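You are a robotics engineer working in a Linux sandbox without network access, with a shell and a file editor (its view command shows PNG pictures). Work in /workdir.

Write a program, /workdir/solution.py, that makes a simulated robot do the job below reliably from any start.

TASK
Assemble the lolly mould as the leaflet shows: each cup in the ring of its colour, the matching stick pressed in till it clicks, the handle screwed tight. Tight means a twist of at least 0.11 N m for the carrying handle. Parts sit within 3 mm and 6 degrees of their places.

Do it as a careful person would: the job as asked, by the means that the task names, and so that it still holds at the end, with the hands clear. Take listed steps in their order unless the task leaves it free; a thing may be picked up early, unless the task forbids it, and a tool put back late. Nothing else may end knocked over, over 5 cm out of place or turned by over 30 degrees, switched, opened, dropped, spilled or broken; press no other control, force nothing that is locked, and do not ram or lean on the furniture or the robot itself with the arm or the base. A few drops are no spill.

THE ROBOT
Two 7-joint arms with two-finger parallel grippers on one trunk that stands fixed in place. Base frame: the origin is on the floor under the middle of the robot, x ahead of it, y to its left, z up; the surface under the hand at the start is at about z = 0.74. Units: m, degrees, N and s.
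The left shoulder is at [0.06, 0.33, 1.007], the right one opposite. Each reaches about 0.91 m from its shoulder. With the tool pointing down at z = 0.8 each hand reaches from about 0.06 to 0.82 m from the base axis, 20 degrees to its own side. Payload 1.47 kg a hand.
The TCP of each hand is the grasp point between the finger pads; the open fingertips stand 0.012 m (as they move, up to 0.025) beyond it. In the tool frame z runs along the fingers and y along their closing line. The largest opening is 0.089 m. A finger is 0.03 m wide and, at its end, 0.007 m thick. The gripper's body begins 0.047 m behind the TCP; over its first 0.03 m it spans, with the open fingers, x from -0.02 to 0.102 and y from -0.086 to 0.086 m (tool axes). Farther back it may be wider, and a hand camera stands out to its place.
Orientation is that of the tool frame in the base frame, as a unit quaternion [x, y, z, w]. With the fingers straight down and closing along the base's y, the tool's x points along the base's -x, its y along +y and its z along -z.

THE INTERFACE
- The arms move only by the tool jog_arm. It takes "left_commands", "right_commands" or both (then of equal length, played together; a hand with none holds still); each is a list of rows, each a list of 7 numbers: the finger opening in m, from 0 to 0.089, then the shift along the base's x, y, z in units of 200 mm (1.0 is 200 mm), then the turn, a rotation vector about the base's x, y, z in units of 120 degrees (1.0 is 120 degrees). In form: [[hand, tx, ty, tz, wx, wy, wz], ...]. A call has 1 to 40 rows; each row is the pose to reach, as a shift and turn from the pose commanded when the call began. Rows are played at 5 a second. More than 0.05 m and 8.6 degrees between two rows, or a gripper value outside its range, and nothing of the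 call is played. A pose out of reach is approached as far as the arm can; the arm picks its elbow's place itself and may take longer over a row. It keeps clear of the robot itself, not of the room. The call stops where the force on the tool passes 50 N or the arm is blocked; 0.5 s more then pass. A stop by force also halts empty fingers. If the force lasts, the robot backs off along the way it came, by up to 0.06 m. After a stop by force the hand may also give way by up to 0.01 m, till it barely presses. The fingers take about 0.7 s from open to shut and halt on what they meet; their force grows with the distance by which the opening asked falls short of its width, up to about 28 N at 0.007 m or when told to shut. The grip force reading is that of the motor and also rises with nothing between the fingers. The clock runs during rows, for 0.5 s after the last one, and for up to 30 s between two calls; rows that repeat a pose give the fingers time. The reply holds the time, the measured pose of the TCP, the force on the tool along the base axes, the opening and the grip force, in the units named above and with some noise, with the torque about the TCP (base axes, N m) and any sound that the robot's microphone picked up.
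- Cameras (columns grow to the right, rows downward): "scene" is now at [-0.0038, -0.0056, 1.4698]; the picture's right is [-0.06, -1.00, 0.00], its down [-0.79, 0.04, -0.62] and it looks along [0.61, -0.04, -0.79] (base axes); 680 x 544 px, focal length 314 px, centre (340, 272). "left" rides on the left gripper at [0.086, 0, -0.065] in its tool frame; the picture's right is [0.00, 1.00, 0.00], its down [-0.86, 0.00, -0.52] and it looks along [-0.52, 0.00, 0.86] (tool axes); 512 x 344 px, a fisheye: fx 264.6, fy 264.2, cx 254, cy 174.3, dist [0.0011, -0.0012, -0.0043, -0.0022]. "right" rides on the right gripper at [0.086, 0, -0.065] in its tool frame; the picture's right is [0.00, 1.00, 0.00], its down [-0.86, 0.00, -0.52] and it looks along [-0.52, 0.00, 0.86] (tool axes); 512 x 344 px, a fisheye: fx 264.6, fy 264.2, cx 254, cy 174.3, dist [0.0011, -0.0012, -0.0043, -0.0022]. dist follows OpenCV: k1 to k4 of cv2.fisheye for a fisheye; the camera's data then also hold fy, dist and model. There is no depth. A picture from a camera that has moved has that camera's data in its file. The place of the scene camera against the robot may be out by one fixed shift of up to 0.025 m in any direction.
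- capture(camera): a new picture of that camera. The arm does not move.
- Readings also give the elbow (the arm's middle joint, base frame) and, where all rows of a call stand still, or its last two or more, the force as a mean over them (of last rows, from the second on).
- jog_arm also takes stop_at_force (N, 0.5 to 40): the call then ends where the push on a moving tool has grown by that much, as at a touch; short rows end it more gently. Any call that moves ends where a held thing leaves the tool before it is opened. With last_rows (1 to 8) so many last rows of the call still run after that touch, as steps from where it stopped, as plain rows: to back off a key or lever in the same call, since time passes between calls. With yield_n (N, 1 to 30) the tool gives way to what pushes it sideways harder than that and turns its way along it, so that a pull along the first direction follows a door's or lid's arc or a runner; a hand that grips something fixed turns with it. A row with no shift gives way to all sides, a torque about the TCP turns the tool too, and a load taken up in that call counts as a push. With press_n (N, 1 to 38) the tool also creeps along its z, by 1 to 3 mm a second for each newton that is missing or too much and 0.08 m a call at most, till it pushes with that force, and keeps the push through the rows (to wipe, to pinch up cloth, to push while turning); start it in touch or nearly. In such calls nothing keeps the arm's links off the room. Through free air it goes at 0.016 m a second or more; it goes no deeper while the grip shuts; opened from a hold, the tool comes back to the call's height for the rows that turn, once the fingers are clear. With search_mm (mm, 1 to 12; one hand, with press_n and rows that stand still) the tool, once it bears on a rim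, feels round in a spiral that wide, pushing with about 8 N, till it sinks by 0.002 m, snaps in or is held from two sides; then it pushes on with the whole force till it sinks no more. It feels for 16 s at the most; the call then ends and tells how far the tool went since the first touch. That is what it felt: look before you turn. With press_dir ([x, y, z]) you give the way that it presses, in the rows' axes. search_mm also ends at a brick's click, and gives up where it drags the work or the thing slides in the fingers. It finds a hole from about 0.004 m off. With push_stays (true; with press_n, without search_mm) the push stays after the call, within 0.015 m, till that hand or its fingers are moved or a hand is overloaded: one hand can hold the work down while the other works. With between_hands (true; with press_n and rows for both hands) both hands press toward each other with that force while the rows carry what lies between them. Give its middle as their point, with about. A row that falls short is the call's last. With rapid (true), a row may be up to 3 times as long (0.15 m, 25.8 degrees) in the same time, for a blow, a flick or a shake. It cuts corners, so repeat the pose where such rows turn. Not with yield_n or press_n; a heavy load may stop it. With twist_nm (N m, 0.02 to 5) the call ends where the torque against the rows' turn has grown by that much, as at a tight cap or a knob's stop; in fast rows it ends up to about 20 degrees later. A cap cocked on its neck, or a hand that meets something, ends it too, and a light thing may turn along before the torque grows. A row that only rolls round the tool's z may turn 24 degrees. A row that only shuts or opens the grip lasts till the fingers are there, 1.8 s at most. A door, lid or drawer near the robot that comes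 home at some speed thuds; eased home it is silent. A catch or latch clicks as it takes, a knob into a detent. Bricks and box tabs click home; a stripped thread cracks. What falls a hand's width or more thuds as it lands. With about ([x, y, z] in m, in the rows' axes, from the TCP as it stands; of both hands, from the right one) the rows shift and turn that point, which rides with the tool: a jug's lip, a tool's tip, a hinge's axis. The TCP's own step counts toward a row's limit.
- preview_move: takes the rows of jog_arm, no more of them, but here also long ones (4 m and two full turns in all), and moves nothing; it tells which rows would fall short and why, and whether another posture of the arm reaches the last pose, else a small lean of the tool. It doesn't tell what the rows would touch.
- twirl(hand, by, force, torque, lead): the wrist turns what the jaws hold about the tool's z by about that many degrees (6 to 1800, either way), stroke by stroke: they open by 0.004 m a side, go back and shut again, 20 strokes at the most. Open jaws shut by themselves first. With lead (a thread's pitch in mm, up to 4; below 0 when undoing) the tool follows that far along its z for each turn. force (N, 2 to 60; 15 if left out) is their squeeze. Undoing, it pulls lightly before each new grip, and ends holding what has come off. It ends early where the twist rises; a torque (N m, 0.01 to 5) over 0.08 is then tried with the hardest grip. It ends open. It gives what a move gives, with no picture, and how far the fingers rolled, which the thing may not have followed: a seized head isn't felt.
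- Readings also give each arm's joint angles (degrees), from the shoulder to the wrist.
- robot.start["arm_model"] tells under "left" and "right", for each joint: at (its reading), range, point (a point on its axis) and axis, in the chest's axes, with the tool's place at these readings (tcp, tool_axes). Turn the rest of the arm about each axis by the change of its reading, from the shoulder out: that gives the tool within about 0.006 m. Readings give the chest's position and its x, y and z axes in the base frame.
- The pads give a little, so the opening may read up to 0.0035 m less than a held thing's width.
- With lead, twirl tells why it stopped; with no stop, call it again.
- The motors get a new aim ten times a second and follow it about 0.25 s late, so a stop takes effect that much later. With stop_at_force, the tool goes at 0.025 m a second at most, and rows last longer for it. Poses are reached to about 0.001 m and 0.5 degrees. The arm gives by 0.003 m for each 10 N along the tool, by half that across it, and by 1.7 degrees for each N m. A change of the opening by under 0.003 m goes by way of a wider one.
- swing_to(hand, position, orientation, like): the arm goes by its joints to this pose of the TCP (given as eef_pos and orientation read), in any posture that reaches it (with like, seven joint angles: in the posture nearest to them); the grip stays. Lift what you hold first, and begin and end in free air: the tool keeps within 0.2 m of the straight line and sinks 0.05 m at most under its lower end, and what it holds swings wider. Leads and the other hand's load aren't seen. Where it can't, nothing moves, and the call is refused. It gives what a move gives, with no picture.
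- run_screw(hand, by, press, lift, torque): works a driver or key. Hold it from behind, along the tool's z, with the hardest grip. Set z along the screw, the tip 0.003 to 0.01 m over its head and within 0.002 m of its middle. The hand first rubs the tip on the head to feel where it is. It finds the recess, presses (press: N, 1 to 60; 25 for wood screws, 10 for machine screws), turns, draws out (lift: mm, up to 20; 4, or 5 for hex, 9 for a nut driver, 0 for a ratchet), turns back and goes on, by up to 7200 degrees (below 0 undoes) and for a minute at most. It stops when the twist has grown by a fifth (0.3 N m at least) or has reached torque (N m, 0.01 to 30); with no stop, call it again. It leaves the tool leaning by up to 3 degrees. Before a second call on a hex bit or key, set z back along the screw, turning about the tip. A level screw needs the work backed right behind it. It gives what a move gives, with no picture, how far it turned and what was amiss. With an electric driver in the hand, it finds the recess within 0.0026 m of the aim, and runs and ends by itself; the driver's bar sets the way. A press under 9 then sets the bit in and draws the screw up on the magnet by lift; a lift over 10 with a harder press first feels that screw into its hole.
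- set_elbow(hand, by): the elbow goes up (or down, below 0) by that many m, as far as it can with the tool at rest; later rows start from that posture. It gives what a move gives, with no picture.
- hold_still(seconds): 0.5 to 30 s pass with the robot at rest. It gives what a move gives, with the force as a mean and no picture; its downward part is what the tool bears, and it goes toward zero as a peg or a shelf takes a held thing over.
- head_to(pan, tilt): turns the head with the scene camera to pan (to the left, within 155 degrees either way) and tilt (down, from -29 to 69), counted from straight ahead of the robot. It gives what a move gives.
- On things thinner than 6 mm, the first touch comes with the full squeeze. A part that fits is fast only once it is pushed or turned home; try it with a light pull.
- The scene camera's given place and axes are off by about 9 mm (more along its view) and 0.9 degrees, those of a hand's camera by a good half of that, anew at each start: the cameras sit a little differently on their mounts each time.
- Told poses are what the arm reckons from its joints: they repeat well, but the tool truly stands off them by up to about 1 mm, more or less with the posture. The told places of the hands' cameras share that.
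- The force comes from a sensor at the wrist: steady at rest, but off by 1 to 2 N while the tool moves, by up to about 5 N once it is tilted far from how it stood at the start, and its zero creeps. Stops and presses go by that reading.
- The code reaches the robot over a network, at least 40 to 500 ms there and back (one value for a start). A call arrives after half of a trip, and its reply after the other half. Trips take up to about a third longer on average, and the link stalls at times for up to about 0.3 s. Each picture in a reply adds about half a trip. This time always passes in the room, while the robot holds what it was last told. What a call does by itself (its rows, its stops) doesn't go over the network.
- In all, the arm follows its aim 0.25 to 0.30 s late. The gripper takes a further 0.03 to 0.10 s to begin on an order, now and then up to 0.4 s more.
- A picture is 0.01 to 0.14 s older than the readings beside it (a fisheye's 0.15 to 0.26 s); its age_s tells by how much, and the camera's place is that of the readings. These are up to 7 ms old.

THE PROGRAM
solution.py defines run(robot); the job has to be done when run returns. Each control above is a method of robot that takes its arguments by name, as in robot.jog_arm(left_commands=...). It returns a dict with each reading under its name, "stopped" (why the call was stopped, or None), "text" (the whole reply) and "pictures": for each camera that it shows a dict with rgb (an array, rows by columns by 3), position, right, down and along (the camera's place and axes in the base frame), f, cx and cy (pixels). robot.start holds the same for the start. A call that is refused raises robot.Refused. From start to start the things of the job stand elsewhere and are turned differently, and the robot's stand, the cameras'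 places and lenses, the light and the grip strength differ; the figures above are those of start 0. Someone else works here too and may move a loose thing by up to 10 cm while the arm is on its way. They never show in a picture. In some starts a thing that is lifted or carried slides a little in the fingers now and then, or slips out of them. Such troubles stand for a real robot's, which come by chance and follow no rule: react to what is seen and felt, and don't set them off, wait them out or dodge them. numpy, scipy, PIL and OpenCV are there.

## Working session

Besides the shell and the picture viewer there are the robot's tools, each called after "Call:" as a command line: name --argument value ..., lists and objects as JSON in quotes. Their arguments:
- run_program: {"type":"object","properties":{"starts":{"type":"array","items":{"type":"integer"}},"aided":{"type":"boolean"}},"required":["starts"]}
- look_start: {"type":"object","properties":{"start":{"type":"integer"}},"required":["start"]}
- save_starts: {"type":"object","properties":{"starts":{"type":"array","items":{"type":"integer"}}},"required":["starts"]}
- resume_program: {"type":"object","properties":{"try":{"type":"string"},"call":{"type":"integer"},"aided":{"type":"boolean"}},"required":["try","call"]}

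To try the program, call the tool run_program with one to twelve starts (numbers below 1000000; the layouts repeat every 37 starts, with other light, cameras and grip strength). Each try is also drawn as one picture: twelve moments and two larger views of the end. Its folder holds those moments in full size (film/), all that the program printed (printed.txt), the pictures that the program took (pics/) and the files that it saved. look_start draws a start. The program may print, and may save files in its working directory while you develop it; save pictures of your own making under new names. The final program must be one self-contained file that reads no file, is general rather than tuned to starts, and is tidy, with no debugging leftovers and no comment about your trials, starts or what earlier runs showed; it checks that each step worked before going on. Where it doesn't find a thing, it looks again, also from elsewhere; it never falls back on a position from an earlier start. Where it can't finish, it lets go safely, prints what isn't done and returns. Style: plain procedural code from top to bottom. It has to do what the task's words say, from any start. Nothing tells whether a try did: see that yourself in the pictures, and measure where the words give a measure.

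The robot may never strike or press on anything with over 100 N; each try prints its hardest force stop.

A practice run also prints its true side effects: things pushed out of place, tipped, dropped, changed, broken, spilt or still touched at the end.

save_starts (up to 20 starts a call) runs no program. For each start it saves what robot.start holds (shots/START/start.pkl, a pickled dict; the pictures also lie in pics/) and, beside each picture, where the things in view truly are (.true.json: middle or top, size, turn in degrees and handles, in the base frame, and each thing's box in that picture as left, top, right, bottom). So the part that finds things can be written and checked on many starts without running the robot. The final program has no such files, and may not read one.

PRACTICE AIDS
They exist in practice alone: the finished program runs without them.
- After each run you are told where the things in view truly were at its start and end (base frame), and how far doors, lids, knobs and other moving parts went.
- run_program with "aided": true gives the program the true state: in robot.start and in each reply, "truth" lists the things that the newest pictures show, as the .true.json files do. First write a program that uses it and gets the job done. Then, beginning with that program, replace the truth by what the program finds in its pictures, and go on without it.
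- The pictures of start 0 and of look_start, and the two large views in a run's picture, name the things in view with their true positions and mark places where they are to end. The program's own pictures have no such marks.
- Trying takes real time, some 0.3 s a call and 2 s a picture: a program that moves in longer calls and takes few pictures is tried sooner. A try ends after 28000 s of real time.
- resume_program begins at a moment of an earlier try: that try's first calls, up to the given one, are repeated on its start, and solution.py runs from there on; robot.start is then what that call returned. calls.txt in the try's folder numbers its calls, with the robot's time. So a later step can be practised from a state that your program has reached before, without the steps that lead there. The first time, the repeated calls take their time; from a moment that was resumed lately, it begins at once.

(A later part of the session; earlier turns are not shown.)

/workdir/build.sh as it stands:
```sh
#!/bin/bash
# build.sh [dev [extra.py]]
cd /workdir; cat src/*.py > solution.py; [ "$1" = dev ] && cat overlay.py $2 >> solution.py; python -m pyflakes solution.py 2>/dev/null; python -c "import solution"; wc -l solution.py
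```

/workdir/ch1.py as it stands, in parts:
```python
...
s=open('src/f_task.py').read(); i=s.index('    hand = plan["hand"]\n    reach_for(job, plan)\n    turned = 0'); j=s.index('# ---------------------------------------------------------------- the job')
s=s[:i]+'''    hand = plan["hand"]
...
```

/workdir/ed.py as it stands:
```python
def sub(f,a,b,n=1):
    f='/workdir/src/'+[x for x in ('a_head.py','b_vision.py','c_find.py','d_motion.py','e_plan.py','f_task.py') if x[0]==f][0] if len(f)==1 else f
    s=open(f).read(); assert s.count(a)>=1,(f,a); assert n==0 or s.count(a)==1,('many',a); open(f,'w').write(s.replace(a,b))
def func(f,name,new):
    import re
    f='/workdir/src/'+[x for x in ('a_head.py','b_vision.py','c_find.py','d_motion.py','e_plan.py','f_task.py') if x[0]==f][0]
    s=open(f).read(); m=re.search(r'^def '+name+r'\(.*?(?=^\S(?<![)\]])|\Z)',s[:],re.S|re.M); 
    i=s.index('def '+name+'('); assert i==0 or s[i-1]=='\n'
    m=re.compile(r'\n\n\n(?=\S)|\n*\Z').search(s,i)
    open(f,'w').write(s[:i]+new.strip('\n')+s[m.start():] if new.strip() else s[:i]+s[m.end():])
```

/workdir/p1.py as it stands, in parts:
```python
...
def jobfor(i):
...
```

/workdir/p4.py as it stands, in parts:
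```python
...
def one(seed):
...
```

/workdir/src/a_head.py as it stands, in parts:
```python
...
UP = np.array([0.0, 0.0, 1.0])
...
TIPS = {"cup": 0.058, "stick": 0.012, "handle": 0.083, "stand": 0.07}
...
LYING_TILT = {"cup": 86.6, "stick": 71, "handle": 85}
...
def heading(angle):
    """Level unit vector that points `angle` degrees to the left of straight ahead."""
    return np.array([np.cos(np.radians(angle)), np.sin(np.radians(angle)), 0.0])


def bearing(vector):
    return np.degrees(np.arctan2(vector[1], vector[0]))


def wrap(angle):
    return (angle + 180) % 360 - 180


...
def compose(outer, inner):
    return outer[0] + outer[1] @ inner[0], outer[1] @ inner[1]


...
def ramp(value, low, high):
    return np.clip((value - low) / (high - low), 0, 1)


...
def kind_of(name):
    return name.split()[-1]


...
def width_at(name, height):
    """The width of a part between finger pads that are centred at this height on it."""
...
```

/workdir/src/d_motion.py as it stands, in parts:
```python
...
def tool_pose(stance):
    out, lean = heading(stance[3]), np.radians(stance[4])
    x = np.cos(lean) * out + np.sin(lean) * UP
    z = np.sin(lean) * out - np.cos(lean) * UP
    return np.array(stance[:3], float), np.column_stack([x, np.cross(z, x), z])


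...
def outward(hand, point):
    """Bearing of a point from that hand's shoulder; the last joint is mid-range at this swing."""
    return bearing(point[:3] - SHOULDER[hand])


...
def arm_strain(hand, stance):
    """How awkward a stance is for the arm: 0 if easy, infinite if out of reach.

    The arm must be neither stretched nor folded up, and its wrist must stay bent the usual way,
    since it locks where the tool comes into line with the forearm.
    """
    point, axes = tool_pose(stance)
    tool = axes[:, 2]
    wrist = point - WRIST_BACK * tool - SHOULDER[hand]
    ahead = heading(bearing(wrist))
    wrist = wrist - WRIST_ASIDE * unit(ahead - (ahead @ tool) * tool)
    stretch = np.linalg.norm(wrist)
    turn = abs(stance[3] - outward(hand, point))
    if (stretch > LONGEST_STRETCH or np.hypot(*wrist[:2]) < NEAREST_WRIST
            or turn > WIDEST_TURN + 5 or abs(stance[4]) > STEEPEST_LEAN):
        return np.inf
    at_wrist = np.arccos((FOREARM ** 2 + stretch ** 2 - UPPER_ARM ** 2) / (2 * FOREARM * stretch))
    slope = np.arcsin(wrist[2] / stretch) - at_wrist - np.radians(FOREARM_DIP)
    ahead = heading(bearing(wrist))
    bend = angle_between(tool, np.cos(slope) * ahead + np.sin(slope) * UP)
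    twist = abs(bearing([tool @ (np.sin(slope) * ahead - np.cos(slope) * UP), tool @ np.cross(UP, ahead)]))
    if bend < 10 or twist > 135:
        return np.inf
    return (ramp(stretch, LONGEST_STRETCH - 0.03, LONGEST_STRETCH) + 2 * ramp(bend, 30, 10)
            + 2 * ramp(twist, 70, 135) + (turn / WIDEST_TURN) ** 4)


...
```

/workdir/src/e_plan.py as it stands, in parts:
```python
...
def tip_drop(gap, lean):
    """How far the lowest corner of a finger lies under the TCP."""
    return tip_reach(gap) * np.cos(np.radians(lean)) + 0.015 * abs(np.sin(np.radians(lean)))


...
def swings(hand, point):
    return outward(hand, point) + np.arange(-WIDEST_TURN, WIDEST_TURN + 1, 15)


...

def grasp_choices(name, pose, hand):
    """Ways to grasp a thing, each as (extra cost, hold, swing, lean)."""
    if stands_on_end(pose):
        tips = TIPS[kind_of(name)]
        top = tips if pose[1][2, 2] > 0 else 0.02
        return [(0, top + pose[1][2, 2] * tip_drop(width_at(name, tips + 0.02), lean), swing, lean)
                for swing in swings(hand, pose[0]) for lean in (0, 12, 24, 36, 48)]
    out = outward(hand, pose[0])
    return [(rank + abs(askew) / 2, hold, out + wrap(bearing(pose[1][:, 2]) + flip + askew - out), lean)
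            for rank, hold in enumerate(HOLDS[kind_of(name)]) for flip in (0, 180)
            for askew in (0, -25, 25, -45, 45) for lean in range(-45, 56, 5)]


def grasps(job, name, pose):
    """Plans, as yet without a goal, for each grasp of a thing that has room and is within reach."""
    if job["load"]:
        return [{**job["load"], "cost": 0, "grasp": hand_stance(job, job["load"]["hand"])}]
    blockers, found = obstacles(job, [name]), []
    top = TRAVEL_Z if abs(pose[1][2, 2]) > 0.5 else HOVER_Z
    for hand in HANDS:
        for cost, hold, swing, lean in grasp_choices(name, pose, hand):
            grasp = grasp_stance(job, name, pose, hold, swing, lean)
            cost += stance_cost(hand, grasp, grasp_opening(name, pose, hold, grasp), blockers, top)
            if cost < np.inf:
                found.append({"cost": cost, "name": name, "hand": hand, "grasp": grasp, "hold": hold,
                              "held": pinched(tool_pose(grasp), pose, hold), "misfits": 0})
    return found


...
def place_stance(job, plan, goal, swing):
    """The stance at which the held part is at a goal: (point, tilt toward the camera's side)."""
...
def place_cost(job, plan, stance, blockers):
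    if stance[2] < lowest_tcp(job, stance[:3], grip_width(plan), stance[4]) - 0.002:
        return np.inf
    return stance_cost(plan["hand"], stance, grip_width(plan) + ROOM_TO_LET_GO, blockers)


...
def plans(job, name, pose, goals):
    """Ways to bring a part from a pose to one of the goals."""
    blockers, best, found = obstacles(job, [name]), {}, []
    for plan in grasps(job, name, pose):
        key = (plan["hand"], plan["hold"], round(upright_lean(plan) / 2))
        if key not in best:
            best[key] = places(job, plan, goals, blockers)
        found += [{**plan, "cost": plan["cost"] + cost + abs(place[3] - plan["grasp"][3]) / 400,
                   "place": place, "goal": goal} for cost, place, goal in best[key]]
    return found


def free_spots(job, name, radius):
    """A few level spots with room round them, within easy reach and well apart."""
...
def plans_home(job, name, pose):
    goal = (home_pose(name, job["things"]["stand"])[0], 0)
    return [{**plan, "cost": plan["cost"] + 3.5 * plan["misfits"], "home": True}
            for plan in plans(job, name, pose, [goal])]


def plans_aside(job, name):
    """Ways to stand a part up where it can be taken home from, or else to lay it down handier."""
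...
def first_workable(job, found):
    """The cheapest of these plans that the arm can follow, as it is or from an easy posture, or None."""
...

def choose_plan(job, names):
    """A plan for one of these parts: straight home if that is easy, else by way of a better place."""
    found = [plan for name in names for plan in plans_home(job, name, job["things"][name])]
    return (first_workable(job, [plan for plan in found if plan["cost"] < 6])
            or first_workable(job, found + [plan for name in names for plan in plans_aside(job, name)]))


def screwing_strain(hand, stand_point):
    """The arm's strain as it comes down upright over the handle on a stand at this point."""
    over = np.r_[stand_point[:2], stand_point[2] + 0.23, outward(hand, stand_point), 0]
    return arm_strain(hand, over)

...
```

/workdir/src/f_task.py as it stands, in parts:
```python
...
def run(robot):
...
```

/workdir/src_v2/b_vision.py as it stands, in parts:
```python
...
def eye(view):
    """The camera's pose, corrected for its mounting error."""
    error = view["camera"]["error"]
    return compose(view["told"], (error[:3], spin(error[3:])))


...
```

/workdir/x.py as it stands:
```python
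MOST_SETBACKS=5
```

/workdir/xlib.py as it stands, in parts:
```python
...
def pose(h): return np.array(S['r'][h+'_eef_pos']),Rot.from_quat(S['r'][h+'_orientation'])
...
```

```bash
cd /workdir; kill -- -$(cat /tmp/bash_jobs.1000/4950959d3528/pid) 2>/dev/null; pkill -f p4.py; python - <<'E'
from ed import *
sub('e','''def grasp_choices(name, pose, hand):
    """Ways to grasp a thing, each as (extra cost, hold, swing, lean)."""''','''def grasp_choices(job, name, pose, hand):
    """Ways to grasp a thing, each as (extra cost, hold, swing, lean); askew only after an impasse."""''')
sub('e','''    out = outward(hand, pose[0])
    return [(rank''','''    out, askews = outward(hand, pose[0]), (0, -25, 25, -45, 45) if job["impasses"] else (0,)
    return [(rank''')
sub('e','for askew in (0, -25, 25, -45, 45) for lean','for askew in askews for lean')
sub('e','in grasp_choices(name, pose, hand):','in grasp_choices(job, name, pose, hand):')
E
cat > pf.py <<'E'
from p1 import *
import cProfile,pstats
job=jobfor(10); n='red cup'
cProfile.run('choose_plan(job,[n])','v/prof'); pstats.Stats('v/prof').sort_stats('cumtime').print_stats(22)
E
OMP_NUM_THREADS=1 python pf.py | tail -28 | cut -c1-140
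```

```text
   Ordered by: cumulative time
   List reduced from 156 to 22 due to restriction <22>

   ncalls  tottime  percall  cumtime  percall filename:lineno(function)
        1    0.000    0.000    8.653    8.653 {built-in method builtins.exec}
        1    0.000    0.000    8.653    8.653 <string>:1(<module>)
        1    0.000    0.000    8.653    8.653 <string>:1123(choose_plan)
        8    0.005    0.001    8.635    1.079 <string>:1064(plans)
        1    0.000    0.000    8.239    8.239 <string>:1097(plans_aside)
      206    0.048    0.000    7.541    0.037 <string>:1049(places)
    17736    0.030    0.000    5.519    0.000 <string>:944(stance_cost)
    17005    0.030    0.000    5.148    0.000 <string>:1043(place_cost)
    17736    0.027    0.000    4.181    0.000 <string>:743(strain)
    35472    0.507    0.000    3.913    0.000 <string>:716(arm_strain)
    70371    0.663    0.000    3.840    0.000 <string>:681(tool_pose)
    17005    0.066    0.000    1.652    0.000 <string>:1028(place_stance)
        6    0.001    0.000    1.448    0.241 <string>:1091(plans_home)
     5237    0.916    0.000    1.281    0.000 <string>:933(clearance)
        8    0.004    0.001    1.081    0.135 <string>:1006(grasps)
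   117896    0.351    0.000    0.402    0.000 <string>:122(heading)
```

```bash
cd /workdir; python - <<'E'
from ed import *
sub('d','np.column_stack([x, np.cross(z, x), z])','np.array([x, heading(stance[3] - 90), z]).T')
sub('d','''    ahead = heading(bearing(wrist))
    bend =''','''    ahead, left = heading(bearing(wrist)), heading(bearing(wrist) + 90)
    bend =''')
sub('d','tool @ np.cross(UP, ahead)]','tool @ left]')
E
time timeout 560 python p4.py 0 90
```

```text
82 of 90
FAIL 0 cup at [ 0.78 -0.5 ] axis -180/180 gap 262: - - - - 3s
FAIL 4 stick at [ 0.84 -0.05] axis -76/71 gap 36: - - - - 1s
FAIL 8 handle at [ 0.89 -0.2 ] axis -76/85 gap 87: - - - - 3s
FAIL 15 cup at [0.28 0.34] axis 140/87 gap 349: L15l L14l L14l L14l L14l L14l L14l L14l L14l 28s
ok   18 cup at [0.47 0.2 ] axis -33/87 gap 15: - R41l R7s R0H 12s
ok   33 cup at [0.75 0.02] axis 73/87 gap 9: - R32l R7s L0H 14s
FAIL 34 stick at [0.82 0.45] axis 42/107 gap 21: - - - - 2s
FAIL 37 stick at [ 0.89 -0.44] axis 39/71 gap 221: - - - - 1s
ok   47 handle at [ 0.74 -0.06] axis 37/85 gap 4: - - R19l R3H 5s
ok   54 cup at [ 0.75 -0.13] axis -64/87 gap 3: - R32l R7s R0H 14s
FAIL 75 cup at [0.85 0.4 ] axis -180/180 gap 9: - - - - 3s
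FAIL 81 cup at [ 0.56 -0.41] axis -180/180 gap 72: - - - - 4s
Counter({('handle', 'H'): 21, ('stick', 'H'): 18, ('cup', 'sH'): 17, ('stick', 'lH'): 6, ('handle', 'lH'): 6, ('cup', 'lsH'): 5, ('cup', '----'): 3, ('stick', '----'): 3, ('cup', '-lsH'): 3, ('stick', '-H'): 2, ('handle', '----'): 1, ('cup', 'lllllllll'): 1, ('cup', '-sH'): 1, ('handle', '--lH'): 1, ('handle', 'sH'): 1, ('stick', '-lH'): 1})
real	2m47.361s
user	5m28.658s
sys	0m0.775s
```

```bash
cd /workdir; cat > p5.py <<'E'
from p4 import *
import p4
seed=int(sys.argv[1]); 
orig=G['choose_plan']
def cp(job,names):
    n=names[0]; print(n,job['things'][n][0],'stand',job['things']['stand'][0],bearing(job['things']['stand'][1][:,0]),sorted(job['done']))
    sp=free_spots(job,n,.015); print(' spots',[s[:2] for s in sp],[len(plans_home(job,n,(s,np.eye(3)))) for s in sp])
    P=plans_aside(job,n); print(' aside',len(P),len([p for p in P if not p['goal'][1]]))
    p=orig(job,names); print(p and (p['hand'],p['grasp'],p['place'],p['goal']))
    cp.k+=1
    if cp.k>2: sys.exit()
    return p
cp.k=0; p4.choose_plan=cp
one(seed)
E
python p5.py 15
```

```text
blue cup [0.312 0.319 0.753] stand [0.664 0.056 0.748] -53.00000000000002 ['orange cup', 'purple cup', 'yellow cup']
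 spots [array([0.42, 0.1 ]), array([ 0.36, -0.14]), array([0.44, 0.2 ]), array([0.54, 0.22]), array([ 0.4 , -0.24])] [402, 396, 363, 327, 333]
 aside 288 0
('left', array([  0.26 ,   0.363,   0.769, -39.687, -15.   ]), array([  0.535,   0.252,   0.777, -25.204, -15.   ]), (array([0.56 , 0.24 , 0.748]), -86.6))
blue cup [0.596 0.223 0.761] stand [0.664 0.056 0.748] -53.00000000000002 ['orange cup', 'purple cup', 'yellow cup']
 spots [array([0.42, 0.1 ]), array([ 0.36, -0.14]), array([0.44, 0.2 ]), array([0.54, 0.22]), array([ 0.4 , -0.24])] [402, 396, 363, 327, 333]
 aside 99 0
('left', array([  0.535,   0.252,   0.774, -25.204,   0.   ]), array([  0.535,   0.252,   0.774, -25.204,   0.   ]), (array([0.56 , 0.24 , 0.748]), -86.6))
blue cup [0.596 0.223 0.761] stand [0.664 0.056 0.748] -53.00000000000002 ['orange cup', 'purple cup', 'yellow cup']
 spots [array([0.42, 0.1 ]), array([ 0.36, -0.14]), array([0.44, 0.2 ]), array([0.54, 0.22]), array([ 0.4 , -0.24])] [402, 396, 363, 327, 333]
 aside 99 0
('left', array([  0.535,   0.252,   0.774, -25.204,   0.   ]), array([  0.535,   0.252,   0.774, -25.204,   0.   ]), (array([0.56 , 0.24 , 0.748]), -86.6))
```

```bash
cd /workdir; python - <<'E'
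from ed import *
func('e','places','''
def places(job, plan, goal, blockers):
    """The few cheapest ways to set the held part down at a goal."""
    found = []
    for swing in swings(plan["hand"], goal[0]):
        stance = place_stance(job, plan, goal, swing)
        cost = place_cost(job, plan, stance, blockers)
        if goal[1] != 0:  # a lying part is easiest to stand up with its top toward the robot
            top = compose(tool_pose(stance), plan["held"])[1][:, 2]
            cost += 6 * ramp(abs(wrap(bearing(top) - 180)), 30, 120)
        if cost < np.inf:
            found.append((cost, stance, goal))
    return sorted(found, key=lambda entry: entry[0])[:3]
''')
sub('e','best[key] = places(job, plan, goals, blockers)','best[key] = [way for goal in goals for way in places(job, plan, goal, blockers)]')
func('e','plans_aside','''
def plans_standing(job, name, pose):
    """Ways to stand a part up at a spot from which it can be taken home."""
    spots = [] if kind_of(name) == "stick" else free_spots(job, name, 0.015)
    goals = [(spot, 0) for spot in spots if plans_home({**job, "load": None}, name, (spot, np.eye(3)))]
    return [{**plan, "cost": plan["cost"] + 5, "home": False} for plan in plans(job, name, pose, goals)]


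def plans_lying(job, name, pose):
    """Ways to lay a part down so that it can then be taken home or stood up."""
    goals = [(spot, sign * LYING_TILT[kind_of(name)]) for spot in free_spots(job, name, 0.05) for sign in (-1, 1)]
    afterwards, handy, found = {**job, "load": None, "impasses": 0}, {}, []
    for plan in sorted(plans(job, name, pose, goals), key=lambda plan: plan["cost"]):
        laid = compose(tool_pose(plan["place"]), plan["held"])
        key = (*plan["goal"][0], round(bearing(laid[1][:, 2]) / 10))
        if key not in handy and len(handy) < 20 and sum(handy.values()) < 3:
            onward = plans_home(afterwards, name, laid) or plans_standing(afterwards, name, laid)
            handy[key] = any(way["cost"] < 10 for way in onward)
        if handy.get(key):
            found.append({**plan, "cost": plan["cost"] + 14, "home": False})
    return found
''')
func('e','choose_plan','''
def choose_plan(job, names):
    """A plan for one of these parts: straight home if that is easy, else by way of a better place."""
    found = []
    for planner, dearest in ((plans_home, 6), (plans_standing, 14), (plans_lying, np.inf)):
        found += [plan for name in names for plan in planner(job, name, job["things"][name])]
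        plan = first_workable(job, [plan for plan in found if plan["cost"] < dearest])
        if plan:
            return plan
    return None
''')
E
time timeout 560 python p4.py 0 150
```

```text
141 of 150
FAIL 0 cup at [ 0.78 -0.5 ] axis -180/180 gap 262: - - - - 3s
FAIL 4 stick at [ 0.84 -0.05] axis -76/71 gap 36: - - - - 1s
FAIL 8 handle at [ 0.89 -0.2 ] axis -76/85 gap 87: - - - - 4s
ok   18 cup at [0.47 0.2 ] axis -33/87 gap 15: - R41l R7s R0H 13s
ok   33 cup at [0.75 0.02] axis 73/87 gap 9: - R32l R7s L0H 14s
FAIL 34 stick at [0.82 0.45] axis 42/107 gap 21: - - - - 2s
FAIL 37 stick at [ 0.89 -0.44] axis 39/71 gap 221: - - - - 1s
ok   47 handle at [ 0.74 -0.06] axis 37/85 gap 4: - - R19l R3H 6s
ok   54 cup at [ 0.75 -0.13] axis -64/87 gap 3: - R32l R7s R0H 14s
FAIL 75 cup at [0.85 0.4 ] axis -180/180 gap 9: - - - - 3s
FAIL 81 cup at [ 0.56 -0.41] axis -180/180 gap 72: - - - - 4s
FAIL 93 cup at [ 0.88 -0.08] axis -180/180 gap 73: - - - - 3s
ok   123 cup at [ 0.85 -0.24] axis -65/87 gap 74: - R30l R7s R0H 13s
ok   129 cup at [ 0.84 -0.16] axis -30/87 gap 25: - R42l R7s R0H 10s
FAIL 144 cup at [ 0.39 -0.01] axis -180/180 gap 163: - - - - 5s
Counter({('handle', 'H'): 37, ('stick', 'H'): 30, ('cup', 'sH'): 26, ('cup', 'lsH'): 13, ('stick', 'lH'): 11, ('handle', 'lH'): 8, ('cup', '----'): 5, ('cup', '-lsH'): 5, ('stick', '-H'): 4, ('stick', '----'): 3, ('handle', 'sH'): 2, ('stick', '-lH'): 2, ('handle', '----'): 1, ('cup', '-sH'): 1, ('handle', '--lH'): 1, ('handle', '-H'): 1})
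real	3m26.279s
user	6m48.796s
sys	0m1.046s
```

```bash
cd /workdir; python - <<'E'
from ed import *
sub('e','''        tips = TIPS[kind_of(name)]
        top = tips if pose[1][2, 2] > 0 else 0.02
        return [(0, top + pose[1][2, 2] * tip_drop(width_at(name, tips + 0.02), lean), swing, lean)
''','''        way_up = np.sign(pose[1][2, 2])
        tips = TIPS[kind_of(name)] if way_up > 0 else 0.022
        return [(0, tips + way_up * tip_drop(width_at(name, tips + way_up * 0.02), lean), swing, way_up * lean)
''')
sub('e','way_up','sign',0)
E
grep -n "sign" src/e_plan.py; python - <<'E'
from p4 import *
for s in (0,75,81,93,144): print(one(s))
E
OMP_NUM_THREADS=1 timeout 400 python p1.py $(seq 0 24) 2>&1 | cut -c1-250
```

```text
114:        sign = np.sign(pose[1][2, 2])
115:        tips = TIPS[kind_of(name)] if sign > 0 else 0.022
116:        return [(0, tips + sign * tip_drop(width_at(name, tips + sign * 0.02), lean), swing, sign * lean)
223:    goals = [(spot, sign * LYING_TILT[kind_of(name)]) for spot in free_spots(job, name, 0.05) for sign in (-1, 1)]
(True, '0 cup at [ 0.78 -0.5 ] axis -180/180 gap 262: R18l R7s R0H 12s')
(True, '75 cup at [0.85 0.4 ] axis -180/180 gap 9: L20l L7s R0H 13s')
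(True, '81 cup at [ 0.56 -0.41] axis -180/180 gap 72: R18l R8s R0H 14s')
(False, '93 cup at [ 0.88 -0.08] axis -180/180 gap 73: - - - - 2s')
(True, '144 cup at [ 0.39 -0.01] axis -180/180 gap 163: L17l L7s R0H 11s')
0: 5s
1: [drag [-2.  0.]] pcL7.9h68(47,35>59,-51)@[0.56 0.22] rcL8.1h68(47,40>44,-46)@[0.46 0.1 ] 15s
2: [drag [6. 0.]] 5s
3: 5s
4: ycL3.6h86(-15,36>-30,36) 4s
5: [drag [4. 0.]] 5s
6: 4s
7: [drag [-6. -2.]] gcR7.3h68(-58,45>-74,-41)@[0.4 0.1] bcL7.9h68(43,40>15,-46)@[0.4  0.16] hhL3.9h102(32,30>119,-56) 16s
8: ocR9.8h45(94,-30>76,56)@[0.38 0.2 ] 7s
9: pcR7.3h68(-56,40>-29,-46)@[0.34 0.  ] 9s
10: rcR7.5h68(-53,40>-15,-46)@[ 0.38 -0.08] 9s
11: [drag [-4.  2.]] bcR7.1h68(-55,45>-29,-41)@[ 0.46 -0.1 ] 7s
12: ycR17.5h68(0,35>102,34)@[0.4 0.1] ycR7.3h68(-78,40>-29,-47)@[0.34 0.  ] 16s
13: gcL4.0h86(-45,36>-15,36) bcR7.5h68(-60,40>-59,-46)@[0.4 0. ] 11s
14: [drag [-7. -4.]] 5s
15: 4s
16: 4s
17: [drag [-8.  0.]] 5s
18: [drag [-3. -2.]] gcL3.7h86(-30,36>-15,36) hhR20.5h25(31,35>106,36)@[0.46 0.1 ] 6s
19: bcR18.2h45(-24,35>104,34)@[0.4  0.12] bcR7.3h68(-78,45>-0,-42)@[ 0.4  -0.18] 16s
20: [drag [4. 0.]] 4s
21: [drag [-2.  2.]] 4s
22: [drag [-2. -2.]] 5s
23: rcL7.4h68(59,35>44,-51)@[0.5  0.18] hhR3.7h102(-46,35>-104,-51) 10s
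24: 5s
```

```bash
cd /workdir; ./build.sh dev
```

```text
1703 solution.py
```

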